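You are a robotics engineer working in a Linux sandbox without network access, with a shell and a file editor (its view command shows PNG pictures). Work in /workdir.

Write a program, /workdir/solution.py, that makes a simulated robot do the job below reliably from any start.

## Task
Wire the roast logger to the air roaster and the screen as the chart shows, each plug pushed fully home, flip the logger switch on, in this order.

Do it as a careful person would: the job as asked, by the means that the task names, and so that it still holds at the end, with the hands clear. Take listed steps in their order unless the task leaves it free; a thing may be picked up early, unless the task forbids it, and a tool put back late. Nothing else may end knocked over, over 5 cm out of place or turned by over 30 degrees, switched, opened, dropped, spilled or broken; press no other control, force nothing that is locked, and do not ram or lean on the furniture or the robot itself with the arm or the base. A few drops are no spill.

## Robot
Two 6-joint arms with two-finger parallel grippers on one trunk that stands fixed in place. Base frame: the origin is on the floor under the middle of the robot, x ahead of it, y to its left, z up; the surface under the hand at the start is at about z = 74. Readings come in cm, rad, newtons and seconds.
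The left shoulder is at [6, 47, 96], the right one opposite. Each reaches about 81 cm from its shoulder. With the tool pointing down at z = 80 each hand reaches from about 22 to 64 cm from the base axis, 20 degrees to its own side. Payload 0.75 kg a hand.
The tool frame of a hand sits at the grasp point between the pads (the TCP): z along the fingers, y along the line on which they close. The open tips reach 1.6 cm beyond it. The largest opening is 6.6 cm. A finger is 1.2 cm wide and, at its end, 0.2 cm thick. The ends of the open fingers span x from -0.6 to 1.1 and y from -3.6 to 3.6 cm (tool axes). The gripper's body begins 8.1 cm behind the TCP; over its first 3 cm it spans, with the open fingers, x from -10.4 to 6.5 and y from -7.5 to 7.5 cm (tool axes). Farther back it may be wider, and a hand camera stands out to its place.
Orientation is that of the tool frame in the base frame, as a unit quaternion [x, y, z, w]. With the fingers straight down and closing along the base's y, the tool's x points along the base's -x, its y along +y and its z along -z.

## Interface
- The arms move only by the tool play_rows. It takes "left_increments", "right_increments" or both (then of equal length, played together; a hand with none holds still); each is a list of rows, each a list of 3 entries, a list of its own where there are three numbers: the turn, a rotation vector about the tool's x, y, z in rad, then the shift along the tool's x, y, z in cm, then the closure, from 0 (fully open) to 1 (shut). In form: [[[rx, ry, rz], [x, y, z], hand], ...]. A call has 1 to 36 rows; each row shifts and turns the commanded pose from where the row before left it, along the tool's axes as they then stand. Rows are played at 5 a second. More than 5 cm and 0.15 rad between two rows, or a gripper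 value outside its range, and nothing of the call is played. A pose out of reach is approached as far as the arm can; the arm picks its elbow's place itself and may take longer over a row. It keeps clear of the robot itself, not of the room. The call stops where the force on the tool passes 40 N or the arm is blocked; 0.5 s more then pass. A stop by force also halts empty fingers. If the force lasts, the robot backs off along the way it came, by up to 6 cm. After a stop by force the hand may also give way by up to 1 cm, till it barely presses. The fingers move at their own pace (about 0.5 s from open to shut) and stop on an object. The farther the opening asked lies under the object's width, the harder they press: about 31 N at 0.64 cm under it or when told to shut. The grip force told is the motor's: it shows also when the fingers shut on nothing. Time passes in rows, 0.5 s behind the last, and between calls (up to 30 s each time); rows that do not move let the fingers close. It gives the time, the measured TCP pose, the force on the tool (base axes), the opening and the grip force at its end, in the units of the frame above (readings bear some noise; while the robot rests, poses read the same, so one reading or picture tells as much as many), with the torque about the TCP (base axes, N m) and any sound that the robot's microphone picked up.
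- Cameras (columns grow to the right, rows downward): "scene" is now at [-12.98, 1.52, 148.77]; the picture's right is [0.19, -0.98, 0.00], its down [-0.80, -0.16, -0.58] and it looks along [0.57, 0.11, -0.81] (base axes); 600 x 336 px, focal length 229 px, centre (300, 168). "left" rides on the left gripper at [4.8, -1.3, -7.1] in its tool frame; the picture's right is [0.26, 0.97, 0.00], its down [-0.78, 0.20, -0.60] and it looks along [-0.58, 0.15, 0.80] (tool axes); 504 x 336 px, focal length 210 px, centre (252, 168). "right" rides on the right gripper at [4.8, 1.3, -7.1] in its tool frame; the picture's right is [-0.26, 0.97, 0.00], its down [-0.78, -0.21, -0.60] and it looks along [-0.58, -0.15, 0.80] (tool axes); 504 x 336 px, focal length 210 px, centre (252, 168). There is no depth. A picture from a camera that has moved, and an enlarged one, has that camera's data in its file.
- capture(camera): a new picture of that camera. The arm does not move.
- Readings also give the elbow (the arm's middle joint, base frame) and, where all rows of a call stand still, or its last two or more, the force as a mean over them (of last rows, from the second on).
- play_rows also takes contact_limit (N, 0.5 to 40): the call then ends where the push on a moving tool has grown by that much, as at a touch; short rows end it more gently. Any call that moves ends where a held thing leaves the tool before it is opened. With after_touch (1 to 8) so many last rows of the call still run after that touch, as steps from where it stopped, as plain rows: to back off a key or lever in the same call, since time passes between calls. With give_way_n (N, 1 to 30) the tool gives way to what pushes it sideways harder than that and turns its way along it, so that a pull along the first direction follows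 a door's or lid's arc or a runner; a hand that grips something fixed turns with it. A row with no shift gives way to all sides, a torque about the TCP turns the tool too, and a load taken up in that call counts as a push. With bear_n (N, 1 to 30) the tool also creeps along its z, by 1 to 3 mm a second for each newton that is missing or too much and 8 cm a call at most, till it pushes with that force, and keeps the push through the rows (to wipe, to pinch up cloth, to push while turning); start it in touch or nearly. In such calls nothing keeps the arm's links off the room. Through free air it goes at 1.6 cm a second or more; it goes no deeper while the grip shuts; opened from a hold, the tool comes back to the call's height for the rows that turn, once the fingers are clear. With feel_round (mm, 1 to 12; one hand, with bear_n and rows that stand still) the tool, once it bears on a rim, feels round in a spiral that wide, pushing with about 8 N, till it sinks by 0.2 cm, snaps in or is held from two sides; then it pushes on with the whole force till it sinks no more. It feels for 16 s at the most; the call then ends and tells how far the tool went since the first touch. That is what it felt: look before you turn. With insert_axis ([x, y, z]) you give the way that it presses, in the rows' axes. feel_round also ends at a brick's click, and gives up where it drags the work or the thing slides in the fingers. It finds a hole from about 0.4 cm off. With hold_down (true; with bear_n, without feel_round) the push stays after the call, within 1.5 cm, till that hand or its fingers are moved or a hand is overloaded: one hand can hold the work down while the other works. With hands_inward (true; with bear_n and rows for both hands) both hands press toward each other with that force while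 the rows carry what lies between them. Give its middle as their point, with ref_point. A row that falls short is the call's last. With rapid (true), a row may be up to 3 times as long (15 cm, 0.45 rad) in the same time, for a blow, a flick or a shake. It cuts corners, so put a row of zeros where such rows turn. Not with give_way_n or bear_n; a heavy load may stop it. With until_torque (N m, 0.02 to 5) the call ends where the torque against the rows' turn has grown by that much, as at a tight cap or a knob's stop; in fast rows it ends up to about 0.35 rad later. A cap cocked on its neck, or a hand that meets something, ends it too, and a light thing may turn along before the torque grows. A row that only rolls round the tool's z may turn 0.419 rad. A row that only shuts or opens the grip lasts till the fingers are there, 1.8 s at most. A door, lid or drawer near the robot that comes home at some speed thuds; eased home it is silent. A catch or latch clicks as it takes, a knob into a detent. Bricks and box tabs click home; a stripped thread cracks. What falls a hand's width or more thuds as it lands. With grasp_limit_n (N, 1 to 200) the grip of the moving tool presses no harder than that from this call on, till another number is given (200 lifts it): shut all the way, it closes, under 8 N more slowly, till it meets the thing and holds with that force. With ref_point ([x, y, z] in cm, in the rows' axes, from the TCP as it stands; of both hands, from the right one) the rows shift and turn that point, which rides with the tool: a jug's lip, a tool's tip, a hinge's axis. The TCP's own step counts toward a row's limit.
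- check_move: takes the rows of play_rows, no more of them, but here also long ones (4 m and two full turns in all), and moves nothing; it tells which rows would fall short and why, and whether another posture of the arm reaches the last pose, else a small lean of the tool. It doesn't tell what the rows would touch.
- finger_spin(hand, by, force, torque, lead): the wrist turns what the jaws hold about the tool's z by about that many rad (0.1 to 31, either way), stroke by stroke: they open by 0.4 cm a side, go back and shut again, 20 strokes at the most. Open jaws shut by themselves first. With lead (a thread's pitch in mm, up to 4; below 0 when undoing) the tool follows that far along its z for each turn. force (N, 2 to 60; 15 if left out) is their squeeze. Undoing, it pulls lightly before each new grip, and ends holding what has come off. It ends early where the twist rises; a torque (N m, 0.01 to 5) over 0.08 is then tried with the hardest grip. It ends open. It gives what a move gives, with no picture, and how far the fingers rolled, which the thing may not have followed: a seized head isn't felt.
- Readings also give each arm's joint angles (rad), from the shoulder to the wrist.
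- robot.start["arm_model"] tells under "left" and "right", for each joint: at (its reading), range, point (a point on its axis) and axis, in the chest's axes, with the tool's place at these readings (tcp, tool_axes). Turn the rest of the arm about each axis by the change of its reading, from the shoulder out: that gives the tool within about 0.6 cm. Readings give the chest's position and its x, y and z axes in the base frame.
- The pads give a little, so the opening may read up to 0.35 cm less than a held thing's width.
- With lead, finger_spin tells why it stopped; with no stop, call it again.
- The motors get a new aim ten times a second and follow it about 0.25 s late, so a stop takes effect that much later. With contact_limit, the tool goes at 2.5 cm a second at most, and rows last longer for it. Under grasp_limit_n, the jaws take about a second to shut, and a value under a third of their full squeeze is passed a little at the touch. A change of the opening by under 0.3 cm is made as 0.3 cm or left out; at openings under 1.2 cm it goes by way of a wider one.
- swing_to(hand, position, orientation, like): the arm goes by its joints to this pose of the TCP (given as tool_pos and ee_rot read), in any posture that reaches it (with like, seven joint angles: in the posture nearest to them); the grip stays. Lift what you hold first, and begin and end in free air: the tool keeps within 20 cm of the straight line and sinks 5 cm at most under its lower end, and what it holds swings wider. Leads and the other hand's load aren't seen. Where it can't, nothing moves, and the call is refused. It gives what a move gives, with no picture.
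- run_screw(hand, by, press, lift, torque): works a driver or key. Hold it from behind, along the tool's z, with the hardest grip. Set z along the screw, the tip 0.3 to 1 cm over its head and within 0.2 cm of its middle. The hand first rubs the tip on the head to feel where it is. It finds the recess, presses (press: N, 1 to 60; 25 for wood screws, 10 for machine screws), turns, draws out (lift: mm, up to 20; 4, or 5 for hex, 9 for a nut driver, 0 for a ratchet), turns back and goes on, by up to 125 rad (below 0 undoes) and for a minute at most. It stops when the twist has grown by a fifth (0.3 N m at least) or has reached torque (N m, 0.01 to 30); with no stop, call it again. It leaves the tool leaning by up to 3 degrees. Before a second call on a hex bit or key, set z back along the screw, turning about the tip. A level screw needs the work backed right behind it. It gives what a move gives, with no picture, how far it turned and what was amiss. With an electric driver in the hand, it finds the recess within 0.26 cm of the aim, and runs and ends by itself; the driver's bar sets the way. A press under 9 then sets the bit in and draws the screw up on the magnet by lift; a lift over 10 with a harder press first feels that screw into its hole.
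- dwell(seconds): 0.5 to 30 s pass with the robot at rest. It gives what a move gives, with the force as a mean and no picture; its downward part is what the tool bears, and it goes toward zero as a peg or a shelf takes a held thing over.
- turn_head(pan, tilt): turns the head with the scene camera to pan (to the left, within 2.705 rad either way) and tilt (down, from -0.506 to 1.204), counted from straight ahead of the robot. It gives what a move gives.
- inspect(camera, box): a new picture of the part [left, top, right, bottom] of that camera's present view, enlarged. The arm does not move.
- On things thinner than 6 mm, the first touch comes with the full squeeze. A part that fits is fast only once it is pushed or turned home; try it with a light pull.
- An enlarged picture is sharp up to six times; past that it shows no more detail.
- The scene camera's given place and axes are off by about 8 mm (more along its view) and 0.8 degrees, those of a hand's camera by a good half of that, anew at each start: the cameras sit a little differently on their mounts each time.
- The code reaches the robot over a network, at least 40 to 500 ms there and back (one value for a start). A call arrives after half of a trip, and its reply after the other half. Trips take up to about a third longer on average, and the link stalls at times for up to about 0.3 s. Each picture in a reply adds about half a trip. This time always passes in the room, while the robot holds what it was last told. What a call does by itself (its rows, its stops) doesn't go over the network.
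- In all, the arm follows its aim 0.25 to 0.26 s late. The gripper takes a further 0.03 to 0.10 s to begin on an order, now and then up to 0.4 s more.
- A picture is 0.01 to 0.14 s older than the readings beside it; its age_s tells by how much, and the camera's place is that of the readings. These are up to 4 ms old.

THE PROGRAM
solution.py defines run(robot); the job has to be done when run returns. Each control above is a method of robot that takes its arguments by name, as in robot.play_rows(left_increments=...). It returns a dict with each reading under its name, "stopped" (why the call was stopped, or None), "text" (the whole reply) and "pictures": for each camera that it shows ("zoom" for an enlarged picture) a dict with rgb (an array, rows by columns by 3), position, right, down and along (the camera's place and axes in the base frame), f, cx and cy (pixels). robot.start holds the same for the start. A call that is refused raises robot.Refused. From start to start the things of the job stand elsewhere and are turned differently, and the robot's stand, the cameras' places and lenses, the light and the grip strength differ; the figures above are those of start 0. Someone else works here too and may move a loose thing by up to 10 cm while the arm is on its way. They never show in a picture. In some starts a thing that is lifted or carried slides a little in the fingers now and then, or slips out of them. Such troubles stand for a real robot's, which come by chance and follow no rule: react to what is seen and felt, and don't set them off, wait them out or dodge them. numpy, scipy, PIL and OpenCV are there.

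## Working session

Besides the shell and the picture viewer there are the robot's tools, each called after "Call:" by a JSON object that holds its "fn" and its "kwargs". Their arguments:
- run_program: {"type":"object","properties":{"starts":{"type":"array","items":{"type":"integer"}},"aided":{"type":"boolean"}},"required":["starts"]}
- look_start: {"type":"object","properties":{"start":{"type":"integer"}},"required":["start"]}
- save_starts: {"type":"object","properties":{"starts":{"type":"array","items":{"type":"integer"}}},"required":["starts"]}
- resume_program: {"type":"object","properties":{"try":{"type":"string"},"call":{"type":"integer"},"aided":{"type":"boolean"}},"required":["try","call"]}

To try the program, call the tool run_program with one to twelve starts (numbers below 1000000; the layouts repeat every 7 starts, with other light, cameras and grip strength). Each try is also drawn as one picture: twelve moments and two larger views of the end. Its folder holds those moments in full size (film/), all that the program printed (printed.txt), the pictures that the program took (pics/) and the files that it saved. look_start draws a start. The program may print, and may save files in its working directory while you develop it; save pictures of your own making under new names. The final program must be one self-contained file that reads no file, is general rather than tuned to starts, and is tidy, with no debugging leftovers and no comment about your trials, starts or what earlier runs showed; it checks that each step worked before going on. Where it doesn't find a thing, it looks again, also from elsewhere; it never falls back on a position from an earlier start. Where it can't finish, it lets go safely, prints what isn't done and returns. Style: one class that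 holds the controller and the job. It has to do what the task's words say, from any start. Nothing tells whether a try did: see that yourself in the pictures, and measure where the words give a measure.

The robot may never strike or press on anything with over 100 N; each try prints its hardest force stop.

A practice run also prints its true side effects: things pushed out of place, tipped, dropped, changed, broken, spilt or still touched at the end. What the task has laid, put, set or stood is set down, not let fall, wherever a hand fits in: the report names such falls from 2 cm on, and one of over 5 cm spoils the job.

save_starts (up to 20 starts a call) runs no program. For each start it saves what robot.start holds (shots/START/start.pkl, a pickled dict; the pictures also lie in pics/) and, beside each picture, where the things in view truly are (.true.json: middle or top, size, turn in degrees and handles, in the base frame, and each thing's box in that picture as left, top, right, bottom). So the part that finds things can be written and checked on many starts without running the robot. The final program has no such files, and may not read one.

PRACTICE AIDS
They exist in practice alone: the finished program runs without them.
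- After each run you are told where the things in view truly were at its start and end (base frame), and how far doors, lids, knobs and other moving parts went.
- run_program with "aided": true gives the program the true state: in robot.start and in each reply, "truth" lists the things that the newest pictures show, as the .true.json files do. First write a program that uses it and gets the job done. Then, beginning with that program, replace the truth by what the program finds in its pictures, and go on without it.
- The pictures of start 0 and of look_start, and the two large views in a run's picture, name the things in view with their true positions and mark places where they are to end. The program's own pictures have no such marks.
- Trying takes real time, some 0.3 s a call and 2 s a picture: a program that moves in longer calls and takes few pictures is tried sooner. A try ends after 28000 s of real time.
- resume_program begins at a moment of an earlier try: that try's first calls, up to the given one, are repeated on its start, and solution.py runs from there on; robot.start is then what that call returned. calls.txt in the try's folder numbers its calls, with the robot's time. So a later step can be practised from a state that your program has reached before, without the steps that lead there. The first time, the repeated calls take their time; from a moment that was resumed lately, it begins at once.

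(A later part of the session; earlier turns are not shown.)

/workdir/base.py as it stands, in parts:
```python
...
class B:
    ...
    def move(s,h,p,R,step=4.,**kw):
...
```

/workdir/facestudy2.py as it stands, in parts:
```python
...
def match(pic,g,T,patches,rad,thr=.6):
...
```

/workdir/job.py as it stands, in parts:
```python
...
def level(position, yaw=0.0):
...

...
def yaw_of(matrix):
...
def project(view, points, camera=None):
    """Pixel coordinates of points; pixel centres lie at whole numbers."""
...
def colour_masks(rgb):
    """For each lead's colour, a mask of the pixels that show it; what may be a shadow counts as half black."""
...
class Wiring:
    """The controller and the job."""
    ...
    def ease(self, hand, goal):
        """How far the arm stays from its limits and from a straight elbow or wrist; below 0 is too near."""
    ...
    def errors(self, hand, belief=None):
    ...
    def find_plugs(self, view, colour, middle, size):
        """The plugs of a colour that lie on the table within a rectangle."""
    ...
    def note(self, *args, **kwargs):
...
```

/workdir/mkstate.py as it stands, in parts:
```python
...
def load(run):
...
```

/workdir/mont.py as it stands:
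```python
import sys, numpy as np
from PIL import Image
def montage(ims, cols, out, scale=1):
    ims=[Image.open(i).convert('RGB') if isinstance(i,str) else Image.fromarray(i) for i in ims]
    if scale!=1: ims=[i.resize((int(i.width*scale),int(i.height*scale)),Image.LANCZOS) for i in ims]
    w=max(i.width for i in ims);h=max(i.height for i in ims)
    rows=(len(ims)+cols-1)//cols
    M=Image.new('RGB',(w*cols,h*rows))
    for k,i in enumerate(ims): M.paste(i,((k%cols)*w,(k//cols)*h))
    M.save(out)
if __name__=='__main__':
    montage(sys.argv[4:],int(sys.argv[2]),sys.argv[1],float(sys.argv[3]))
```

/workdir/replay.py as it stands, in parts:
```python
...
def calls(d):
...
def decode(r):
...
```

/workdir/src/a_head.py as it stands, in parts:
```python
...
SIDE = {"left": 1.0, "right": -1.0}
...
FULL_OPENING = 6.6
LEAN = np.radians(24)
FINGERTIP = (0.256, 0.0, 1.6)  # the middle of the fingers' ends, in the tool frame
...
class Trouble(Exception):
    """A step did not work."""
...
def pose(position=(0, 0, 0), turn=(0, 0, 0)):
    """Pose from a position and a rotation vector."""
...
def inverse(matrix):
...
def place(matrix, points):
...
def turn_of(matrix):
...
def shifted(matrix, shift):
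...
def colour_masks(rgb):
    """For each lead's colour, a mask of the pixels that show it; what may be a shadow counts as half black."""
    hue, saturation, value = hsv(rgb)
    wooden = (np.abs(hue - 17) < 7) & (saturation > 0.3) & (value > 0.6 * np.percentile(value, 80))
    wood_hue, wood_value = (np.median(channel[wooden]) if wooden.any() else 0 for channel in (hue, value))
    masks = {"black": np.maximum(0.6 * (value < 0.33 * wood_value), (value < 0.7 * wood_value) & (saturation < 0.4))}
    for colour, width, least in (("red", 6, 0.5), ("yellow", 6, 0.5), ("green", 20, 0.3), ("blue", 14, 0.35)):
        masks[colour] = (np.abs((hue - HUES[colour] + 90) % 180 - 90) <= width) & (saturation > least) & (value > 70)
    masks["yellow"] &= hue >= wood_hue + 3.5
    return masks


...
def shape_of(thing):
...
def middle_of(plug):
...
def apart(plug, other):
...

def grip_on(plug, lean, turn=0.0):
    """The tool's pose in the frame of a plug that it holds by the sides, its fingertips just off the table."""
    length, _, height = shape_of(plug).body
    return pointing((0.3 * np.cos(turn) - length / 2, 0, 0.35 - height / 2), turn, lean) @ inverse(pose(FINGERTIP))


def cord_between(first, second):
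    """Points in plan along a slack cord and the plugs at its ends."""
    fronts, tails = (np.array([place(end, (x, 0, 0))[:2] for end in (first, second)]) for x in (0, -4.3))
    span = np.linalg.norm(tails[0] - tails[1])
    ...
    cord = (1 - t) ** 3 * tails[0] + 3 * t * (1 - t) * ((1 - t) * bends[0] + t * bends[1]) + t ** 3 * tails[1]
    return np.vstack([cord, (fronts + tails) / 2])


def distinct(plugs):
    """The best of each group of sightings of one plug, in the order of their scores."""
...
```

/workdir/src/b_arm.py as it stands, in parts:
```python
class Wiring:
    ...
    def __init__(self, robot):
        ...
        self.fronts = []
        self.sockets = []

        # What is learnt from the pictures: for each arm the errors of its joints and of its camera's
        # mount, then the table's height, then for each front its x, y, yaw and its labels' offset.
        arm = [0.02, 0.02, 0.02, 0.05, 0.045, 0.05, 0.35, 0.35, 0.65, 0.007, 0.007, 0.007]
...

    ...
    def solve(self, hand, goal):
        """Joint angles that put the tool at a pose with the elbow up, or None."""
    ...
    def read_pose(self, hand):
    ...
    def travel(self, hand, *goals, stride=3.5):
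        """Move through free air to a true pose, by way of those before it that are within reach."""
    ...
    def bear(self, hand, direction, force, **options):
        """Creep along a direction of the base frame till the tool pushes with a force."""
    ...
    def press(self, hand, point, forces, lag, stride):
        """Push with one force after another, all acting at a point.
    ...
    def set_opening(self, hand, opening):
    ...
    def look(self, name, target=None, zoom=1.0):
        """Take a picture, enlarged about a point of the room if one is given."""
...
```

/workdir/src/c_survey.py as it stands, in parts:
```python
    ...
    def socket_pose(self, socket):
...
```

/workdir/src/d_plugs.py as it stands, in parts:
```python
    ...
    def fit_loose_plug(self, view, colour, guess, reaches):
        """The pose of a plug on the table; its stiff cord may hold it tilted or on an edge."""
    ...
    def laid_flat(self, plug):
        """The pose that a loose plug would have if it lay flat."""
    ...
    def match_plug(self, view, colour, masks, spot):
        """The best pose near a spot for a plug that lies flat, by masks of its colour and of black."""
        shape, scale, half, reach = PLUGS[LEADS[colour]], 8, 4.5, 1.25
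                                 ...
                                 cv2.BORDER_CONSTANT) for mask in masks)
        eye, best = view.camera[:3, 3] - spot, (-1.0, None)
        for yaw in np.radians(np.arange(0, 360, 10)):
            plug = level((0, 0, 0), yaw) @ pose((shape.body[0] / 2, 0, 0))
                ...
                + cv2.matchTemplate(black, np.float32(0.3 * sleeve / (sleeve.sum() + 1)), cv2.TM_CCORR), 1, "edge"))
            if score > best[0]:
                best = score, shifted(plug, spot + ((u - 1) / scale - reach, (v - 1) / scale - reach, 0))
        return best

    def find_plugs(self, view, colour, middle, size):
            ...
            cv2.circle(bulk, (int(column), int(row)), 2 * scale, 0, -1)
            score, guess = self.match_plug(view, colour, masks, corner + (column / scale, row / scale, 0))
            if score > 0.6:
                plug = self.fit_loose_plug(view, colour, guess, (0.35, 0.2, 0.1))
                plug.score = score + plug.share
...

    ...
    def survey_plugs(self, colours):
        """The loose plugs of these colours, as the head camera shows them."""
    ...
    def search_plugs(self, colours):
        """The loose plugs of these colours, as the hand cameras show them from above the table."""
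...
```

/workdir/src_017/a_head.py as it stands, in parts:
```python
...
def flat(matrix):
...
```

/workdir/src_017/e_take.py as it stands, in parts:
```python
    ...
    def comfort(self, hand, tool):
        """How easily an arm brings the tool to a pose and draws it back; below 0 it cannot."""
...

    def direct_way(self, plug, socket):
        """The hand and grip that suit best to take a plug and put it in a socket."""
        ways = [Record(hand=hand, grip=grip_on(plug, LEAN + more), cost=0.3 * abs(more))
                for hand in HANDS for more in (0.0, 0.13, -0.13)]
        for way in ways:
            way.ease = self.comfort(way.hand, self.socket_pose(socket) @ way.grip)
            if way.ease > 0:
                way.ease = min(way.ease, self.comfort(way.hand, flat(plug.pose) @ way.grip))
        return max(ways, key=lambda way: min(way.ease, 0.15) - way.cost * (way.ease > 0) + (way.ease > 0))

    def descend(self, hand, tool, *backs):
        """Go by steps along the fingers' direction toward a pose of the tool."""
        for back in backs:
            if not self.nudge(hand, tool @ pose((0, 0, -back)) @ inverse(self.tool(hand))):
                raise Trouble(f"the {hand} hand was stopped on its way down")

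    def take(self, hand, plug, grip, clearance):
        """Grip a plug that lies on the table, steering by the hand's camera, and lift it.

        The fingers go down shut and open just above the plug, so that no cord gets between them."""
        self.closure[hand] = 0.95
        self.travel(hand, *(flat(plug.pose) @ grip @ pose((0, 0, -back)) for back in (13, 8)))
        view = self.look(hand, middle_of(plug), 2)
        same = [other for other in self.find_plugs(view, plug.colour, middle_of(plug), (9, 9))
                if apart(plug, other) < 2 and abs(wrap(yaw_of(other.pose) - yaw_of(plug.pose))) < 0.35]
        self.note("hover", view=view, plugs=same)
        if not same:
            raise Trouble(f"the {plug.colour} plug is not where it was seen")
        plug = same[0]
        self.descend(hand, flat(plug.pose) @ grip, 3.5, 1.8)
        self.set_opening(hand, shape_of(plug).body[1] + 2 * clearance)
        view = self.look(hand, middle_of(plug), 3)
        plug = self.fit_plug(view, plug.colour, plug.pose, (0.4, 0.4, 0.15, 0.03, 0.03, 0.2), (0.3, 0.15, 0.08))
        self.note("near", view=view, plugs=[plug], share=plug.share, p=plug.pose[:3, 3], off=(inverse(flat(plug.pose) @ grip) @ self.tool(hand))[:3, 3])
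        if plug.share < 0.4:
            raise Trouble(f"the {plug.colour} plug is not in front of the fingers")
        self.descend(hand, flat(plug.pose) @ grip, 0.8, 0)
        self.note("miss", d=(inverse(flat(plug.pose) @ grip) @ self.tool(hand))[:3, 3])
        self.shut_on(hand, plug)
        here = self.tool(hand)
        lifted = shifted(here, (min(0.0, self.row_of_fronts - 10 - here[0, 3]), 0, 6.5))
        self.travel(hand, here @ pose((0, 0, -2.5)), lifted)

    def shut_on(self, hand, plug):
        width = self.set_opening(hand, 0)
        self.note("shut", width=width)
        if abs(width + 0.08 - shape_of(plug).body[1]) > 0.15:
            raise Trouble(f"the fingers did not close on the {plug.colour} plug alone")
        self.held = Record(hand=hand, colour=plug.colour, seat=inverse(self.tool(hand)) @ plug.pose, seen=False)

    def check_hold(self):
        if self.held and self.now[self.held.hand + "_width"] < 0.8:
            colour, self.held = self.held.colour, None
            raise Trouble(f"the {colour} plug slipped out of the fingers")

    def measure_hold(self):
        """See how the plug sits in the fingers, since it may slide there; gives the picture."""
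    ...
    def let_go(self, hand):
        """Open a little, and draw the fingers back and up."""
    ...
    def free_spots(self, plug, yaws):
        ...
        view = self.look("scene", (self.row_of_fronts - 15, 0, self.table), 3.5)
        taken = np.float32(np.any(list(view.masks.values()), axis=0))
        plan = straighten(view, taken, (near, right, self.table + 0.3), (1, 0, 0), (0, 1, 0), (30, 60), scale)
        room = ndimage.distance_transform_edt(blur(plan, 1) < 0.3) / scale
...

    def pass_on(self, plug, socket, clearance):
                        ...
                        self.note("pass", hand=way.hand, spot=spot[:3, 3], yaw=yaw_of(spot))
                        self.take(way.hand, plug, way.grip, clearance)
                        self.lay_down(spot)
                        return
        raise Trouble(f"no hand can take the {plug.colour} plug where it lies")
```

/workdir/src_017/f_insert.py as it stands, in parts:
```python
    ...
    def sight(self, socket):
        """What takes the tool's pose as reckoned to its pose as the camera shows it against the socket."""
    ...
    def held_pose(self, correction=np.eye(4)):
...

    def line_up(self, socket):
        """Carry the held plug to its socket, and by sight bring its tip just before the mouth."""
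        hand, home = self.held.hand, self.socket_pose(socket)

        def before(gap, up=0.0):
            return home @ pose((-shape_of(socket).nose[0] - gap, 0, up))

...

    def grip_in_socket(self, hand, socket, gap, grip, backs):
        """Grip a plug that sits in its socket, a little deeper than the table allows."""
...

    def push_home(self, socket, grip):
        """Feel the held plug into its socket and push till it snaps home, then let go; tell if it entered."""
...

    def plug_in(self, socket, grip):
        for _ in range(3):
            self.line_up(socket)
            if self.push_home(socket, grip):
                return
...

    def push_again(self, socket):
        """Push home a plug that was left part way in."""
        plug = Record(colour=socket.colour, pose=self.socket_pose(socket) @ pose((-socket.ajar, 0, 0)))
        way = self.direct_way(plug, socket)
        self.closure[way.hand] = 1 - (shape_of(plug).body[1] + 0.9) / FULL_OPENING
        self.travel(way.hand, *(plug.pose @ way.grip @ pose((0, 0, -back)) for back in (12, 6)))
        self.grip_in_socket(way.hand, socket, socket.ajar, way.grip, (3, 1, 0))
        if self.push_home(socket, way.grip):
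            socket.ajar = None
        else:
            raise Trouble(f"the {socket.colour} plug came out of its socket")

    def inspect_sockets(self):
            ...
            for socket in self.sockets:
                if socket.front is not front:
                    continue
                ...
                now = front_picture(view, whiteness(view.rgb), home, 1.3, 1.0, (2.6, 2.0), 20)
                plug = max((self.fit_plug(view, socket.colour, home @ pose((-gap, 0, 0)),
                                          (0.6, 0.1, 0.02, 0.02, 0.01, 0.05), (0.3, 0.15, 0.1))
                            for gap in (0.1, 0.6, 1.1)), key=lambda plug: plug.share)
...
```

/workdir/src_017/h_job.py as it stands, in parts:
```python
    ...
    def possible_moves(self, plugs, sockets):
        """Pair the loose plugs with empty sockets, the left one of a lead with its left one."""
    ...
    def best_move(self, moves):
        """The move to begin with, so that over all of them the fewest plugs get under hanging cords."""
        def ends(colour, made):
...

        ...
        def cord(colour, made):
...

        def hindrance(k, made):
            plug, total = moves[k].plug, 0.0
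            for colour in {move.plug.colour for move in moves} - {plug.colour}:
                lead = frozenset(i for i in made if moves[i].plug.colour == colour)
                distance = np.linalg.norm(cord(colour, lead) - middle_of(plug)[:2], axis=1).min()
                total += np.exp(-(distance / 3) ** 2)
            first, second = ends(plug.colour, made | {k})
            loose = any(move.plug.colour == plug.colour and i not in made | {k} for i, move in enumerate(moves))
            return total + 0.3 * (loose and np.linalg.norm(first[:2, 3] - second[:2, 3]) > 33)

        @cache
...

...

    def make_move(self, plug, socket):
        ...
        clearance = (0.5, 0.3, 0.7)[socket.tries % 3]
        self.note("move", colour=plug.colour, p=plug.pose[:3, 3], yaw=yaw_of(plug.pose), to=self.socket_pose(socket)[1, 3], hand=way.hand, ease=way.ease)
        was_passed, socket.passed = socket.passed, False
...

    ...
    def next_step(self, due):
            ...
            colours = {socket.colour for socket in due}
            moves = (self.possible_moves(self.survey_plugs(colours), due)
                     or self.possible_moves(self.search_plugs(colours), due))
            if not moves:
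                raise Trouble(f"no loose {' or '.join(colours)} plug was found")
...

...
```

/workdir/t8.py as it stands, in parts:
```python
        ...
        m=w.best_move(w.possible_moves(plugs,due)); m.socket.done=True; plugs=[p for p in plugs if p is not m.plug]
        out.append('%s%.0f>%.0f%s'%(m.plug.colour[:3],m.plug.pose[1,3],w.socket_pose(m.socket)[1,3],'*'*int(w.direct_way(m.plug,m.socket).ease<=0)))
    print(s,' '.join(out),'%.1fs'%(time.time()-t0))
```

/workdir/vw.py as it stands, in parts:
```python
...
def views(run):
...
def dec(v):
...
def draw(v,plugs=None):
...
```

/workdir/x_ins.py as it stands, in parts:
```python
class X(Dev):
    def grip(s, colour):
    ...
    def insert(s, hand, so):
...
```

View /workdir/v/a.png

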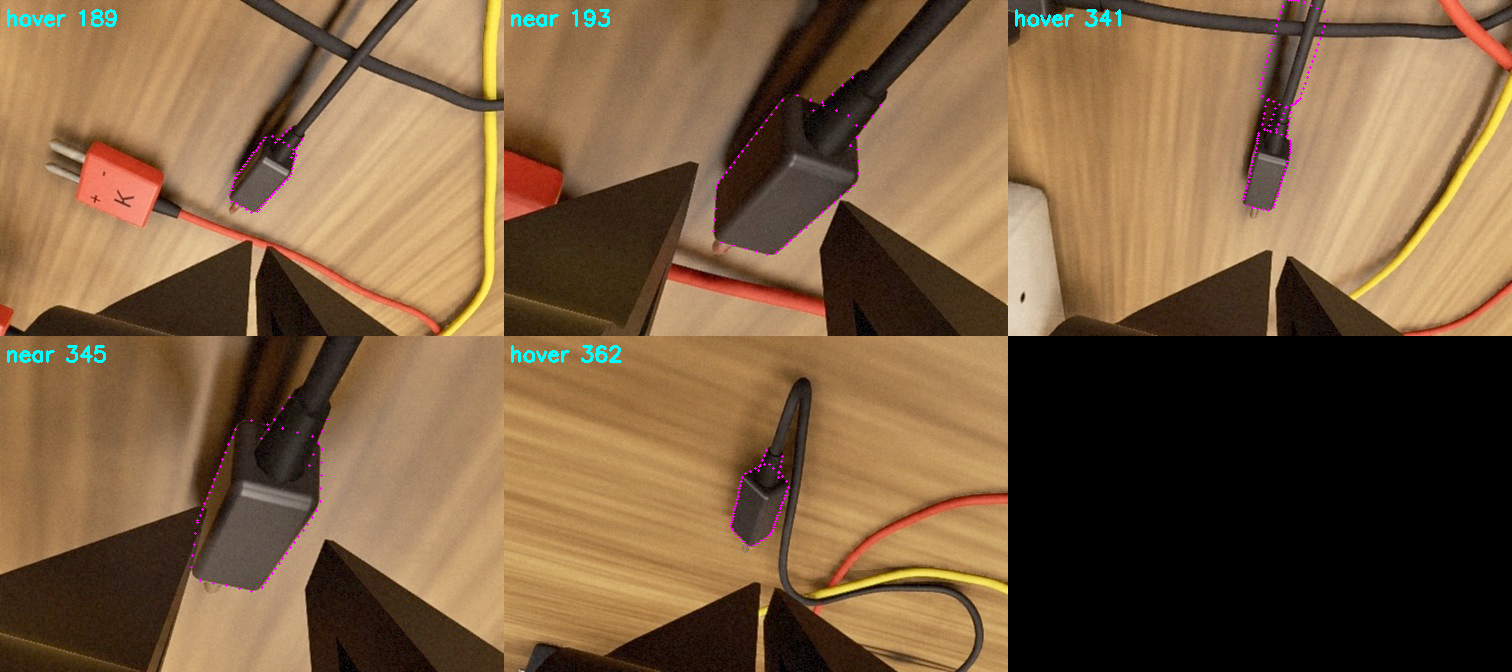

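```bash
cd /workdir; cat > t13.py <<'E'
import sys,time,pickle
from job import *
import vw
from mont import montage
np.set_printoptions(precision=2,suppress=True,linewidth=200)
w=Wiring.__new__(Wiring); vars(w).update(pickle.load(open('/workdir/w16.pkl','rb')))
vs={v.n:v for v in vw.views('017_start16')}
ims=[]
for n in (136,158):
    v=vw.dec(vs[n]); v.masks=colour_masks(v.rgb)
    om=w.match_plug
    def mp(*a):
        r=om(*a); print(n,'match',round(r[0],2),r[1][:3,3],yaw_of(r[1])); return r
    w.match_plug=mp
    ps=w.find_plugs(v,'black',(w.row_of_fronts-17,0),(34,44)); del w.match_plug
    u,r=project(v,np.array([45,-7,75])).astype(int)
    ims+=[cv2.resize(x[r-60:r+60,u-90:u+90],None,fx=4,fy=4) for x in (vw.draw(v,ps),np.dstack([v.masks['black']*255]*3).astype(np.uint8))]
montage(ims,2,'/workdir/v/a.png',1.0)
E
python3 t13.py
```

```text
(no output)
```

View /workdir/v/a.png

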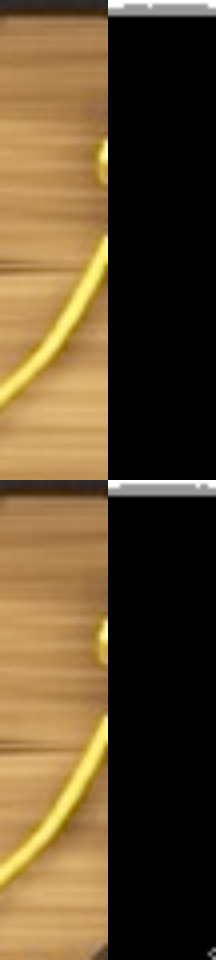

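```bash
cd /workdir; sed -i 's/for n in (136,158)/for n in (137,159)/' t13.py; python3 t13.py
```

```text
137 match 0.81 [ 47.73 -15.52  74.75] 0.0
137 match 0.85 [44.03 -5.58 74.75] 3.141592653589793
159 match 0.87 [42.91 -1.51 74.75] 0.17453292519943295
159 match 0.83 [47.49 -6.22 74.75] -0.5235987755982994
```

View /workdir/v/a.png

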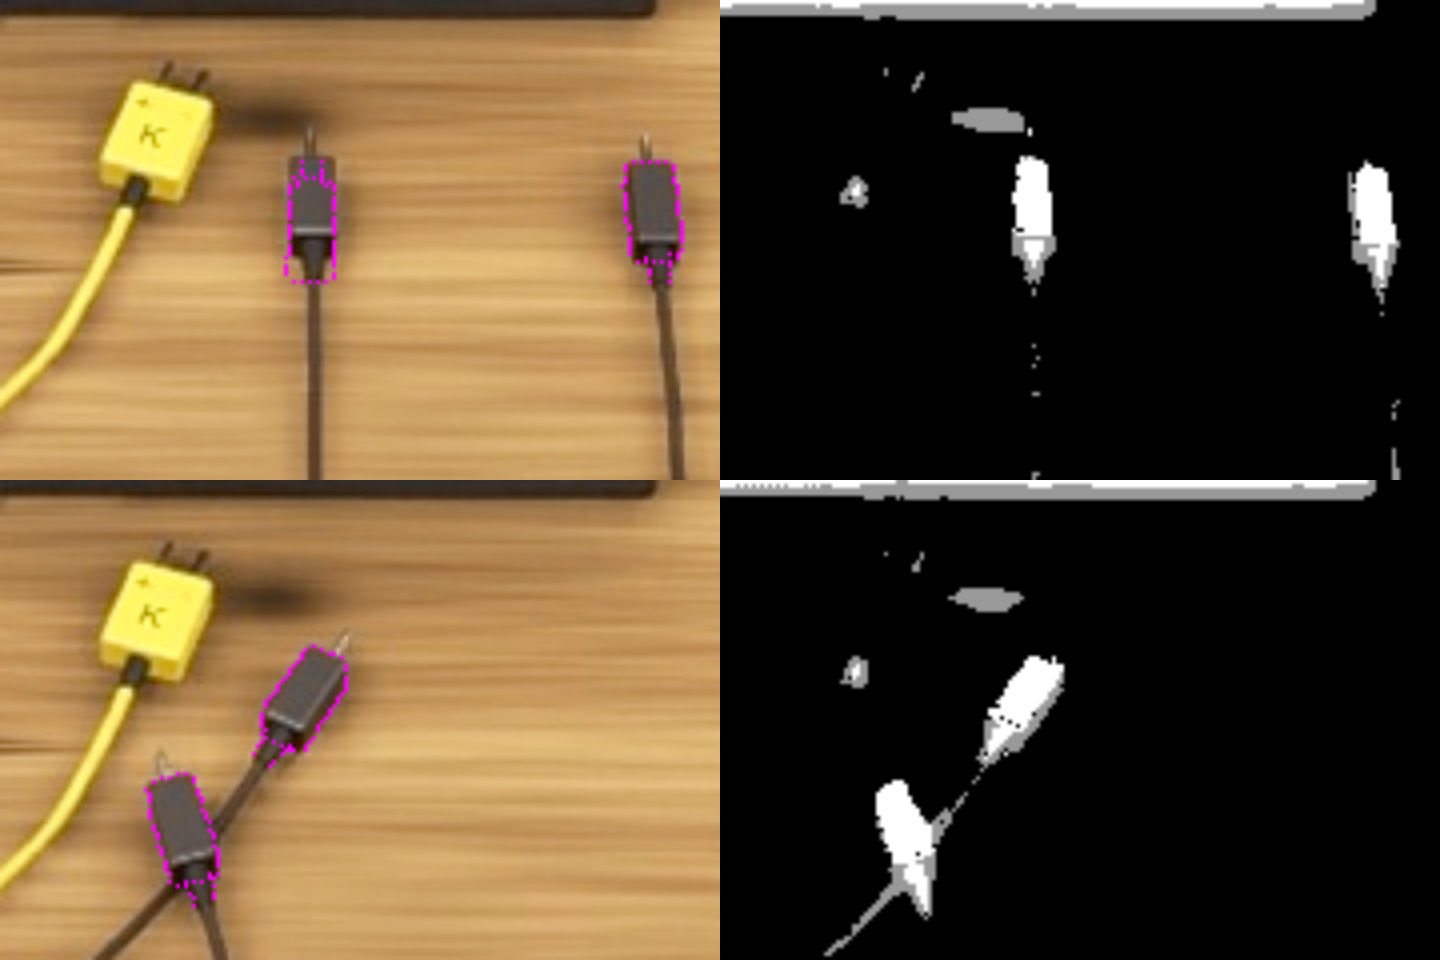

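```bash
cd /workdir; cat > ed.py <<'E'
def sub(f,a,b):
    p='/workdir/src/'+f; s=open(p).read(); assert s.count(a)>=1,(f,a); open(p,'w').write(s.replace(a,b,1))
def method(f,name,new):
    import re
    p='/workdir/src/'+f; s=open(p).read()
    m=re.search(r'(    @\w+\n)?    def %s\(.*?(?=\n    def |\n    @|\n    # ---|\Z)'%name,s,re.S); assert m,(f,name)
    open(p,'w').write(s[:m.start()]+new.lstrip('\n')+s[m.end()+(0 if new else 1):])
E
python3 - <<'E'
import sys; sys.path.insert(0,'/workdir')
from ed import *
sub('a_head.py','np.maximum(0.6 * (value < 0.33 * wood_value), (value < 0.7 * wood_value) & (saturation < 0.4))','np.maximum(0.7 * (value < 0.4 * wood_value), (value < 0.7 * wood_value) & (saturation < 0.42))')
sub('d_plugs.py','''        """The best pose near a spot for a plug that lies flat, by masks of its colour and of black."""''','''        """The best poses near a spot, with scores, for a plug that lies flat, by masks of its colour and of black."""''')
sub('d_plugs.py','''        eye, best = view.camera[:3, 3] - spot, (-1.0, None)
''','''        eye, matches = view.camera[:3, 3] - spot, []
''')
sub('d_plugs.py','''            if score > best[0]:
                best = score, shifted(plug, spot + ((u - 1) / scale - reach, (v - 1) / scale - reach, 0))
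        return best
''','''            matches.append((score, shifted(plug, spot + ((u - 1) / scale - reach, (v - 1) / scale - reach, 0))))
        matches.sort(key=lambda match: -match[0])
        best = matches[0]
        reverse = next(match for match in matches if match[1][:3, 0] @ best[1][:3, 0] < -0.7)
        return [match for match in (best, reverse) if match[0] > max(0.6, best[0] - 0.15)]
''')
sub('d_plugs.py','''            score, guess = self.match_plug(view, colour, masks, corner + (column / scale, row / scale, 0))
            if score > 0.6:
''','''            for score, guess in self.match_plug(view, colour, masks, corner + (column / scale, row / scale, 0)):
''')

method('e_take.py','direct_way','''
    def direct_way(self, plug, socket):
        """The hand and grip that suit best to take a plug and put it in a socket, and the plug's pose there.

        A jack is round, so it may go in rolled toward the hand's own side, which lengthens the reach."""
        ways = [Record(hand=hand, grip=grip_on(plug, LEAN + more), roll=pose(turn=(-SIDE[hand] * roll, 0, 0)),
                       cost=0.3 * abs(more) + 0.05 * roll)
                for hand in HANDS for more in (0.0, 0.13, -0.13, 0.24, -0.24)
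                for roll in ((0.0, 0.4, 0.7) if socket.kind == "jack" else (0.0,))]
        for way in ways:
            way.ease = self.comfort(way.hand, self.socket_pose(socket) @ way.roll @ way.grip)
            if way.ease > 0:
                way.ease = min(way.ease, self.comfort(way.hand, self.laid_flat(plug) @ way.grip))
        return max(ways, key=lambda way: min(way.ease, 0.18) - way.cost * (way.ease > 0) + (way.ease > 0))
''')
method('e_take.py','take','''
    def take(self, hand, plug, grip, clearance):
        """Grip a plug that lies on the table, steering by the hand's camera, and lift it.

        The fingers go down shut and open just above the plug, so that no cord gets between them, and
        the plug is drawn back before it rises, so that its nose does not hook a cord."""
        self.closure[hand] = 0.95
        self.travel(hand, *(self.laid_flat(plug) @ grip @ pose((0, 0, -back)) for back in (13, 8)))
        view = self.look(hand, middle_of(plug), 2)
        near = self.find_plugs(view, plug.colour, middle_of(plug), (9, 9))
        self.note("hover", view=view, plugs=near)
        if not any(alike(plug, other) for other in near):
            self.doubted.append(plug)
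            self.seen_close = [other for other in near if apart(plug, other) < 2]
            raise Trouble(f"the {plug.colour} plug is not where it was seen")
        plug = next(other for other in near if alike(plug, other))
        self.descend(hand, self.laid_flat(plug) @ grip, 3.5, 1.8)
        self.set_opening(hand, shape_of(plug).body[1] + 2 * clearance)
        view = self.look(hand, middle_of(plug), 3)
        closer = self.fit_loose_plug(view, plug.colour, self.laid_flat(plug), (0.3, 0.15, 0.08))
        self.note("near", view=view, plugs=[closer], share=closer.share, p=closer.pose[:3, 3], r=Rotation.from_matrix(closer.pose[:3, :3]).as_euler("ZYX"))
        plug = closer if closer.share > 0.45 else plug
        self.descend(hand, self.laid_flat(plug) @ grip, 0.8, 0)
        self.note("miss", d=(inverse(self.laid_flat(plug) @ grip) @ self.tool(hand))[:3, 3])
        self.doubted, self.seen_close = [], []
        self.shut_on(hand, plug)
        here, back = self.tool(hand), -self.laid_flat(plug)[:3, 0]
        way = [shifted(here, back * far + (0, 0, up)) for far, up in ((1, 1), (3.5, 1.8), (3.5, 6.5))]
        if self.comfort(hand, way[1]) < 0:
            way = [here @ pose((0, 0, -2.5)), shifted(here, (0, 0, 6.5))]
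        self.travel(hand, *way[:-1], shifted(way[-1], (min(0.0, self.row_of_fronts - 10 - way[-1][0, 3]), 0, 0)), stride=2.0)
        self.note("lifted", f=np.array(self.now[hand + "_force"]), width=self.now[hand + "_width"])
        if self.now[hand + "_force"][2] < -13:
            raise Trouble(f"the {plug.colour} plug is caught on a cord")
''')
method('e_take.py','shut_on','''
    def shut_on(self, hand, plug):
        """Close the fingers on a plug, which sets it square between them."""
        width = self.set_opening(hand, 0)
        self.note("shut", width=width)
        if abs(width + 0.08 - shape_of(plug).body[1]) > 0.15:
            raise Trouble(f"the fingers did not close on the {plug.colour} plug alone")
        seat = inverse(self.tool(hand)) @ plug.pose
        across = np.array([0, np.sign(seat[1, 1]), 0])
        along = seat[:3, 0] * (1, 0, 1) / np.hypot(seat[0, 0], seat[2, 0])
        seat[:3] = np.column_stack([along, across, np.cross(along, across), seat[:3, 3] * (1, 0, 1)])
        self.held = Record(hand=hand, colour=plug.colour, seat=seat, seen=False)
''')
sub('e_take.py','''        taken = np.float32(np.any(list(view.masks.values()), axis=0))
''','''        value = view.rgb.max(axis=2)
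        taken = np.float32(np.any([*view.masks.values(), value < 0.62 * np.median(value)], axis=0))
''')
sub('e_take.py','self.comfort(way.hand, flat(plug.pose) @ way.grip)\n        ways = sorted','self.comfort(way.hand, self.laid_flat(plug) @ way.grip)\n        ways = sorted')
sub('a_head.py','''def grip_on(''','''def alike(plug, other):
    """Whether two sightings show one plug in one pose."""
    return plug.colour == other.colour and apart(plug, other) < 2 and plug.pose[:3, 0] @ other.pose[:3, 0] > 0.85


def grip_on(''')
sub('b_arm.py','''        self.sockets = []
''','''        self.sockets = []
        self.doubted = []  # sightings of plugs that a closer look did not bear out
        self.seen_close = []  # what that look showed instead
''')

sub('f_insert.py','''    def line_up(''','''    def home_of(self, socket):
        """The pose of the plug that goes into a socket, once it is home."""
        return self.socket_pose(socket) @ socket.way.roll

    def line_up(''')
sub('f_insert.py','hand, home = self.held.hand, self.socket_pose(socket)\n\n        def before','hand, home = self.held.hand, self.home_of(socket)\n\n        def before')
sub('f_insert.py','''            return home @ pose((-shape_of(socket).nose[0] - gap, 0, up))''','''            return shifted(home @ pose((-shape_of(socket).nose[0] - gap, 0, 0)), (0, 0, up))''')
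method('f_insert.py','grip_in_socket','''
    def grip_in_socket(self, socket, gap, backs):
        """Grip a plug that sits in its socket, a little deeper than the table allows."""
        hand, plug = socket.way.hand, Record(colour=socket.colour, pose=self.home_of(socket) @ pose((-gap, 0, 0)))
        self.held = None
        self.set_opening(hand, shape_of(plug).body[1] + 0.9)
        self.descend(hand, plug.pose @ pose((-0.1, 0, -0.25)) @ socket.way.grip, *backs)
        self.shut_on(hand, plug)
        self.held.seen = True
''')
method('f_insert.py','push_home','''
    def push_home(self, socket):
        """Feel the held plug into its socket and push till it snaps home, then let go; tell if it entered.

        Light pushes rock the plug, lest it jam; firm ones are short and straight."""
        hand, home, nose = self.held.hand, self.home_of(socket), shape_of(socket).nose[0]
        lag = self.solve(hand, self.aim[hand]) - self.solve(hand, self.read_pose(hand))
        rocking = 3 * np.array([(0, 0), (0, 1), (0, -1), (1, -1), (1, 1), (-1, 1), (-1, -1), (0, 0)])

        def gap(correction=np.eye(4)):
            return -(inverse(home) @ self.held_pose(correction))[0, 3]

        def push(force, sideways=((0, 0),), stride=2.0):
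            forces = [home[:3, :3] @ (force, *side) for side in sideways]
            self.press(hand, self.held_pose()[:3, 3], forces, lag, stride)
            self.note("pushed", force=force, heard=self.heard, p=(inverse(home) @ self.held_pose())[:3, 3], f=np.array(self.now[hand + "_force"]), why=str(self.now["stopped"])[28:70])
            self.check_hold()

        self.heard = ""
        if gap() > nose - 0.3:
            self.bear(hand, home[:3, 0], 8, feel_round=4)
            self.note("felt", p=(inverse(home) @ self.held_pose())[:3, 3], why=str(self.now["stopped"])[28:70])
        for force in (5, 10):
            if gap() > 0.7:
                push(force, rocking, 0.8)
        if gap() > nose - 0.35:
            push(0)
            return False
        for force in (26, 30, 34, 34):
            if "snap" not in self.heard:
                push(14, rocking, 0.8)
            push(16 if "snap" in self.heard else force)
            push(0)
            left = gap(self.sight(socket))
            self.note("gap", gap=left)
            socket.done = bool(left < (0.6 if "snap" in self.heard else 0.05))
            if socket.done:
                break
            if place(self.held.seat @ socket.way.grip, FINGERTIP)[0] - FINGERTIP[0] > 0.3:
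                self.grip_in_socket(socket, left, (1.5, 0.5, 0))
        self.let_go(hand)
        if not socket.done:
            raise Trouble(f"the {socket.colour} plug does not go home")
        return True
''')
sub('f_insert.py','def plug_in(self, socket, grip):','def plug_in(self, socket):')
sub('f_insert.py','if self.push_home(socket, grip):','if self.push_home(socket):')
method('f_insert.py','push_again','''
    def push_again(self, socket):
        """Push home a plug that was left part way in."""
        way = socket.way
        self.closure[way.hand] = 1 - (shape_of(socket).body[1] + 0.9) / FULL_OPENING
        tool = self.home_of(socket) @ pose((-socket.ajar, 0, 0)) @ way.grip
        self.travel(way.hand, *(tool @ pose((0, 0, -back)) for back in (12, 6)))
        self.grip_in_socket(socket, socket.ajar, (3, 1, 0))
        if not self.push_home(socket):
            raise Trouble(f"the {socket.colour} plug came out of its socket")
        socket.ajar = None
''')
sub('f_insert.py','''                if socket.front is not front:''','''                if socket.front is not front or not socket.way:''')
sub('f_insert.py','home @ pose((-gap, 0, 0)),\n','home @ pose((-gap, 0, 0)) @ socket.way.roll,\n')
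sub('h_job.py','''            self.take(way.hand, plug, way.grip, clearance)
            self.plug_in(socket, way.grip)
''','''            self.take(way.hand, plug, way.grip, clearance)
            socket.way = way
            self.plug_in(socket)
''')
sub('h_job.py','hand=way.hand, ease=way.ease)','hand=way.hand, ease=way.ease, lean=np.arcsin(way.grip[0, 2]), roll=turn_of(way.roll)[0])')
sub('h_job.py','''            first, second = ends(plug.colour, made | {k})
            loose = any(move.plug.colour == plug.colour and i not in made | {k} for i, move in enumerate(moves))
            return total + 0.3 * (loose and np.linalg.norm(first[:2, 3] - second[:2, 3]) > 33)
''','''            first, second = (end[:2, 3] for end in ends(plug.colour, made | {k}))
            if any(move.plug.colour == plug.colour and i not in made | {k} for i, move in enumerate(moves)):
                pair = [self.socket_pose(socket)[1, 3] for socket in self.sockets if socket.colour == plug.colour]
                crossed = (first[1] - second[1]) * (pair[0] - pair[1]) < 0
                total += 2 * crossed + 0.3 * (np.linalg.norm(first - second) > 33)
            return total
''')
sub('h_job.py','''            for colour in {move.plug.colour for move in moves} - {plug.colour}:
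                lead = frozenset(i for i in made if moves[i].plug.colour == colour)
                distance = np.linalg.norm(cord(colour, lead) - middle_of(plug)[:2], axis=1).min()
                total += np.exp(-(distance / 3) ** 2)
''','''            for colour in {move.plug.colour for move in moves}:
                points = cord(colour, frozenset(i for i in made if moves[i].plug.colour == colour))
                if colour == plug.colour:
                    points = max(np.split(points, 2), key=lambda half: np.linalg.norm(half - plug.pose[:2, 3], axis=1).min())
                total += np.exp(-(np.linalg.norm(points - middle_of(plug)[:2], axis=1).min() / 3) ** 2)
''')
sub('h_job.py','''"""The move to begin with, so that over all of them the fewest plugs get under hanging cords."""''','''"""The move to begin with, so that over all of them the fewest plugs get under hanging cords,
        are dragged along, or cross the other end of their lead."""''')
sub('a_head.py','''    return np.vstack([cord, (fronts + tails) / 2])''','''    return np.vstack([(fronts[0] + tails[0]) / 2, cord, (fronts[1] + tails[1]) / 2])''')
sub('h_job.py','''            moves = (self.possible_moves(self.survey_plugs(colours), due)
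                     or self.possible_moves(self.search_plugs(colours), due))
''','''            plugs = [plug for plug in self.survey_plugs(colours) if not any(alike(plug, other) for other in self.doubted)]
            moves = (self.possible_moves(distinct(plugs + self.seen_close), due)
                     or self.possible_moves(self.search_plugs(colours), due))
''')
E
grep -n "flat(" src/*.py | grep -v laid_flat; ./build.sh x_cls.py x_job.py; python3 t7.py 017_start16:136,158,184,336,358 2>&1 | grep start | cut -c1-320
sed -i 's/^w=mkstate.state_at.*/import pickle; w=Wiring.__new__(Wiring); vars(w).update(pickle.load(open("w16.pkl","rb")))/' t8.py
python3 - <<'E'
s=open('/workdir/t8.py').read()
s=s.replace("out.append('%s%.0f>%.0f%s'%(m.plug.colour[:3],m.plug.pose[1,3],w.socket_pose(m.socket)[1,3],'*'*int(w.direct_way(m.plug,m.socket).ease<=0)))",
"d=w.direct_way(m.plug,m.socket); out.append('%s%.0f>%.0f%s'%(m.plug.colour[:3],m.plug.pose[1,3],w.socket_pose(m.socket)[1,3],'*' if d.ease<=0 else '(%s%.0f,%.0f,%.2f)'%(d.hand[0],np.degrees(np.arcsin(d.grip[0,2])),np.degrees(turn_of(d.roll)[0]),d.ease)))")
open('/workdir/t8.py','w').write(s)
E
python3 t8.py
```

```text
017_start16 survey 136 3.4s yel 49.0,-1.0 y-19 s2.02/0.94 | blu 44.8,-32.8 y-7 s2.01/0.98 | bla 46.3,-15.5 y-1 s1.99/1.00 | red 49.1,15.4 y6 s1.99/0.93 | bla 46.5,-5.6 y-1 s1.94/0.96 | blu 45.8,-22.9 y-8 s1.81/0.79 | gre 46.3,33.8 y24 s1.78/0.78
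017_start16 survey 158 2.6s yel 49.0,-1.0 y-19 s2.04/0.96 | blu 44.8,-32.8 y-6 s2.00/0.96 | bla 46.0,-5.3 y-30 s1.97/0.98 | red 49.2,15.4 y5 s1.97/0.90 | blu 45.8,-22.9 y-8 s1.82/0.81 | bla 41.4,-1.7 y13 s1.81/0.87 | gre 46.3,33.8 y24 s1.76/0.78
017_start16 survey 184 3.7s yel 49.0,-1.0 y-22 s2.02/0.94 | red 49.2,15.4 y5 s2.00/0.93 | blu 44.8,-32.8 y-6 s1.99/0.96 | blu 45.8,-22.9 y-8 s1.84/0.81 | bla 44.3,11.3 y94 s1.73/0.77 | gre 46.3,33.8 y24 s1.72/0.72
017_start16 survey 336 2.6s gre 43.5,29.6 y31 s2.10/0.98 | blu 44.8,-32.8 y-6 s2.02/0.98 | blu 45.8,-22.9 y-8 s1.79/0.77 | bla 44.4,11.4 y89 s1.74/0.77
017_start16 survey 358 1.5s gre 43.5,29.6 y31 s2.08/0.95 | blu 44.8,-32.8 y-7 s1.96/0.94 | blu 45.8,-22.9 y-8 s1.83/0.81 | bla 35.7,-5.0 y4 s1.64/0.83
0 yel-2>-9(r24,0,0.17) red18>1(l31,0,0.08) red28>24(l24,0,0.06) gre37>34(l31,0,0.06) yel8>29(l24,0,0.28) bla-4>19* gre29>-4* bla-13>6(r24,40,0.07) 1.6s
1 gre29>34(l24,0,0.08) yel-1>-9(r24,0,0.21) red24>24(l24,0,0.23) gre19>-4* red14>1(l38,0,0.15) yel9>29(l24,0,0.28) bla-7>19* bla-17>6(r24,40,0.07) 1.5s
2 yel-1>-9(r24,0,0.16) red16>1(l38,0,0.15) red26>24(l24,0,0.23) bla-5>19* yel9>29(l24,0,0.28) bla-15>6(r24,40,0.07) gre35>-4* gre44>34(l24,0,0.05) 1.3s
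3 gre39>34(l38,0,0.03) red23>24(l24,0,0.28) bla-9>19(l38,0,0.02) yel-3>-9(r24,0,0.20) gre29>-4* yel7>29(l24,0,0.28) bla-18>6(r24,40,0.07) red13>1(l38,0,0.15) 1.5s
4 red26>24(l24,0,0.15) yel8>29(l24,0,0.28) red16>1(l38,0,0.15) bla-7>19* yel-1>-9(r24,0,0.25) bla-17>6(r24,40,0.07) gre33>-4* gre43>34* 1.5s
5 yel-2>-9(r24,0,0.17) red14>1(l38,0,0.15) red25>24(l24,0,0.30) yel7>29(l24,0,0.28) bla-11>19* bla-19>6(r24,40,0.03) gre35>-4* gre45>34(l31,0,0.00) 1.5s
6 red22>24(l24,0,0.07) yel7>29(l24,0,0.28) red13>1(l31,0,0.07) bla-8>19* bla-18>6(r24,40,0.07) yel-3>-9(r24,0,0.29) gre31>-4* gre40>34* 1.5s
```

```bash
cd /workdir; cat > t14.py <<'E'
import pickle
from job import *
np.set_printoptions(precision=2,suppress=True,linewidth=200)
w=Wiring.__new__(Wiring); vars(w).update(pickle.load(open("w16.pkl","rb")))
print(w.model['left'].limits.T, w.errors('left')[:6])
for x,y,yaw in ((44,39,0),(49,43,-8),(46,41,-14),(47,45,-16)):
    p=Record(colour='green',pose=level((x+1.5,y,74.7),np.radians(yaw)))
    for lean in (0,10,17,24,31,38,45):
        g=grip_on(p,np.radians(lean)); T=p.pose@g; S=w.socket_pose(w.sockets[0])@g
        print(x,y,lean,w.solve('left',T),'%.2f %.2f'%(w.ease('left',T),w.comfort('left',T)),'| socket',w.solve('left',S),'%.2f'%w.comfort('left',S))
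E
python3 t14.py
```

```text
[[-3.05 -1.82  0.03 -3.05 -1.83 -3.05]
 [ 3.05  1.22  3.11  3.05  2.2   3.05]] [ 0.02  0.01 -0.01 -0.04 -0.02  0.06]
44 39 0 [0.21 0.52 1.93 0.   0.7  0.2 ] 0.51 0.51 | socket [0.27 0.7  1.43 0.   1.02 0.26] -1.00
44 39 10 [ 0.23  0.45  2.08 -0.09  0.44  0.3 ] 0.26 0.26 | socket [ 0.29  0.6   1.62 -0.07  0.75  0.33] -1.00
44 39 17 [ 0.24  0.42  2.18 -0.28  0.26  0.5 ] 0.08 0.08 | socket [ 0.31  0.55  1.74 -0.16  0.57  0.42] -1.00
44 39 24 [ 0.26  0.41  2.27 -1.1   0.12  1.34] -0.06 -0.06 | socket [ 0.33  0.52  1.85 -0.34  0.39  0.61] 0.21
44 39 31 [ 0.28  0.42  2.35 -2.37  0.21  2.63] 0.03 -0.02 | socket [ 0.35  0.5   1.95 -0.78  0.25  1.05] 0.06
44 39 38 [ 0.31  0.45  2.42 -2.66  0.41  2.94] 0.15 0.14 | socket [ 0.37  0.5   2.04 -1.67  0.22  1.96] 0.04
44 39 45 [ 0.33  0.5   2.48 -2.74  0.63  3.05] 0.03 0.03 | socket [ 0.39  0.51  2.11 -2.27  0.35  2.57] 0.16
49 43 0 [ 0.09  0.62  1.73  0.    0.8  -0.05] 0.58 -1.00 | socket [0.27 0.7  1.43 0.   1.02 0.26] -1.00
49 43 10 [ 0.08  0.54  1.9   0.02  0.53 -0.07] 0.35 0.35 | socket [ 0.29  0.6   1.62 -0.07  0.75  0.33] -1.00
49 43 17 [ 0.08  0.5   2.01  0.05  0.33 -0.11] 0.15 0.15 | socket [ 0.31  0.55  1.74 -0.16  0.57  0.42] -1.00
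49 43 24 [ 0.08  0.48  2.11  0.19  0.14 -0.25] -0.05 -0.05 | socket [ 0.33  0.52  1.85 -0.34  0.39  0.61] 0.21
49 43 31 [ 0.07  0.48  2.2  -0.44 -0.08  0.38] -0.26 -0.26 | socket [ 0.35  0.5   1.95 -0.78  0.25  1.05] 0.06
49 43 38 [ 0.07  0.5   2.28 -0.16 -0.29  0.09] -0.48 -0.48 | socket [ 0.37  0.5   2.04 -1.67  0.22  1.96] 0.04
49 43 45 [ 0.06  0.53  2.34 -0.11 -0.52  0.04] -0.70 -0.70 | socket [ 0.39  0.51  2.11 -2.27  0.35  2.57] 0.16
46 41 0 [ 0.14  0.56  1.85 -0.    0.73 -0.1 ] 0.55 0.55 | socket [0.27 0.7  1.43 0.   1.02 0.26] -1.00
46 41 10 [ 0.13  0.49  2.02  0.04  0.47 -0.15] 0.29 0.29 | socket [ 0.29  0.6   1.62 -0.07  0.75  0.33] -1.00
46 41 17 [ 0.12  0.45  2.12  0.13  0.28 -0.24] 0.10 0.10 | socket [ 0.31  0.55  1.74 -0.16  0.57  0.42] -1.00
46 41 24 [ 0.11  0.44  2.22  0.61  0.09 -0.73] -0.09 -0.09 | socket [ 0.33  0.52  1.85 -0.34  0.39  0.61] 0.21
46 41 31 [ 0.1   0.44  2.3  -0.5  -0.15  0.37] -0.33 -0.33 | socket [ 0.35  0.5   1.95 -0.78  0.25  1.05] 0.06
46 41 38 [ 0.09  0.46  2.38 -0.27 -0.36  0.13] -0.54 -0.54 | socket [ 0.37  0.5   2.04 -1.67  0.22  1.96] 0.04
46 41 45 [ 0.08  0.51  2.43 -0.21 -0.59  0.06] -0.77 -0.77 | socket [ 0.39  0.51  2.11 -2.27  0.35  2.57] 0.16
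47 45 0 [ 0.04  0.57  1.83 -0.    0.75 -0.24] 0.57 0.57 | socket [0.27 0.7  1.43 0.   1.02 0.26] -1.00
47 45 10 [ 0.02  0.5   1.98  0.09  0.49 -0.34] 0.31 0.31 | socket [ 0.29  0.6   1.62 -0.07  0.75  0.33] -1.00
47 45 17 [-0.    0.47  2.09  0.27  0.31 -0.52] 0.13 0.13 | socket [ 0.31  0.55  1.74 -0.16  0.57  0.42] -1.00
47 45 24 [-0.02  0.45  2.18  0.84  0.16 -1.11] -0.02 -0.02 | socket [ 0.33  0.52  1.85 -0.34  0.39  0.61] 0.21
47 45 31 [-0.04  0.45  2.26  2.08  0.19 -2.37] 0.01 0.01 | socket [ 0.35  0.5   1.95 -0.78  0.25  1.05] 0.06
47 45 38 [-0.07  0.48  2.33  2.52  0.37 -2.83] 0.14 0.12 | socket [ 0.37  0.5   2.04 -1.67  0.22  1.96] 0.04
47 45 45 [-0.09  0.52  2.39  2.65  0.58 -2.99] -0.02 -0.02 | socket [ 0.39  0.51  2.11 -2.27  0.35  2.57] 0.16
```

```bash
cd /workdir; python3 - <<'E'
import json,pickle
from replay import *
from mont import montage
t=json.load(open('shots/2/pics/000_scene.true.json'))['things']
print([ (x['name'],{k:v for k,v in x.items() if k not in('name','box')}) for x in t if 'plug' not in x['name'] and 'lead' not in x['name']])
st,cs=calls('runs/017_start16')
ims=[]
for i,c in enumerate(cs[:30]):
    if not isinstance(c[2],str) and c[2].get('pictures'):
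        for k,p in decode(c[2])['pictures'].items():
            if c[1].get('camera')=='scene' or i in (21,23): ims.append(p['rgb']); print(i,c[0],c[1])
montage(ims[:6],3,'/workdir/v/a.png',0.9)
E
```

```text
[('logger switch', {'centre': [58.0, -12.3, 82.6], 'handles': [[59.2, -12.3, 83.2]], 'moves': 'turns', 'axis': [0.0, -1.0, 0.0], 'pivot': [58.0, -12.3, 82.3], 'now': 8.0, 'shut_open': [8.0, -8.0]})]
3 capture {'camera': 'scene'}
4 inspect {'camera': 'scene', 'box': [185, 144, 285, 200]}
5 inspect {'camera': 'scene', 'box': [325, 145, 425, 201]}
6 inspect {'camera': 'scene', 'box': [259, 144, 359, 200]}
7 inspect {'camera': 'scene', 'box': [164, 42, 436, 194]}
8 inspect {'camera': 'scene', 'box': [251, 68, 401, 152]}
```

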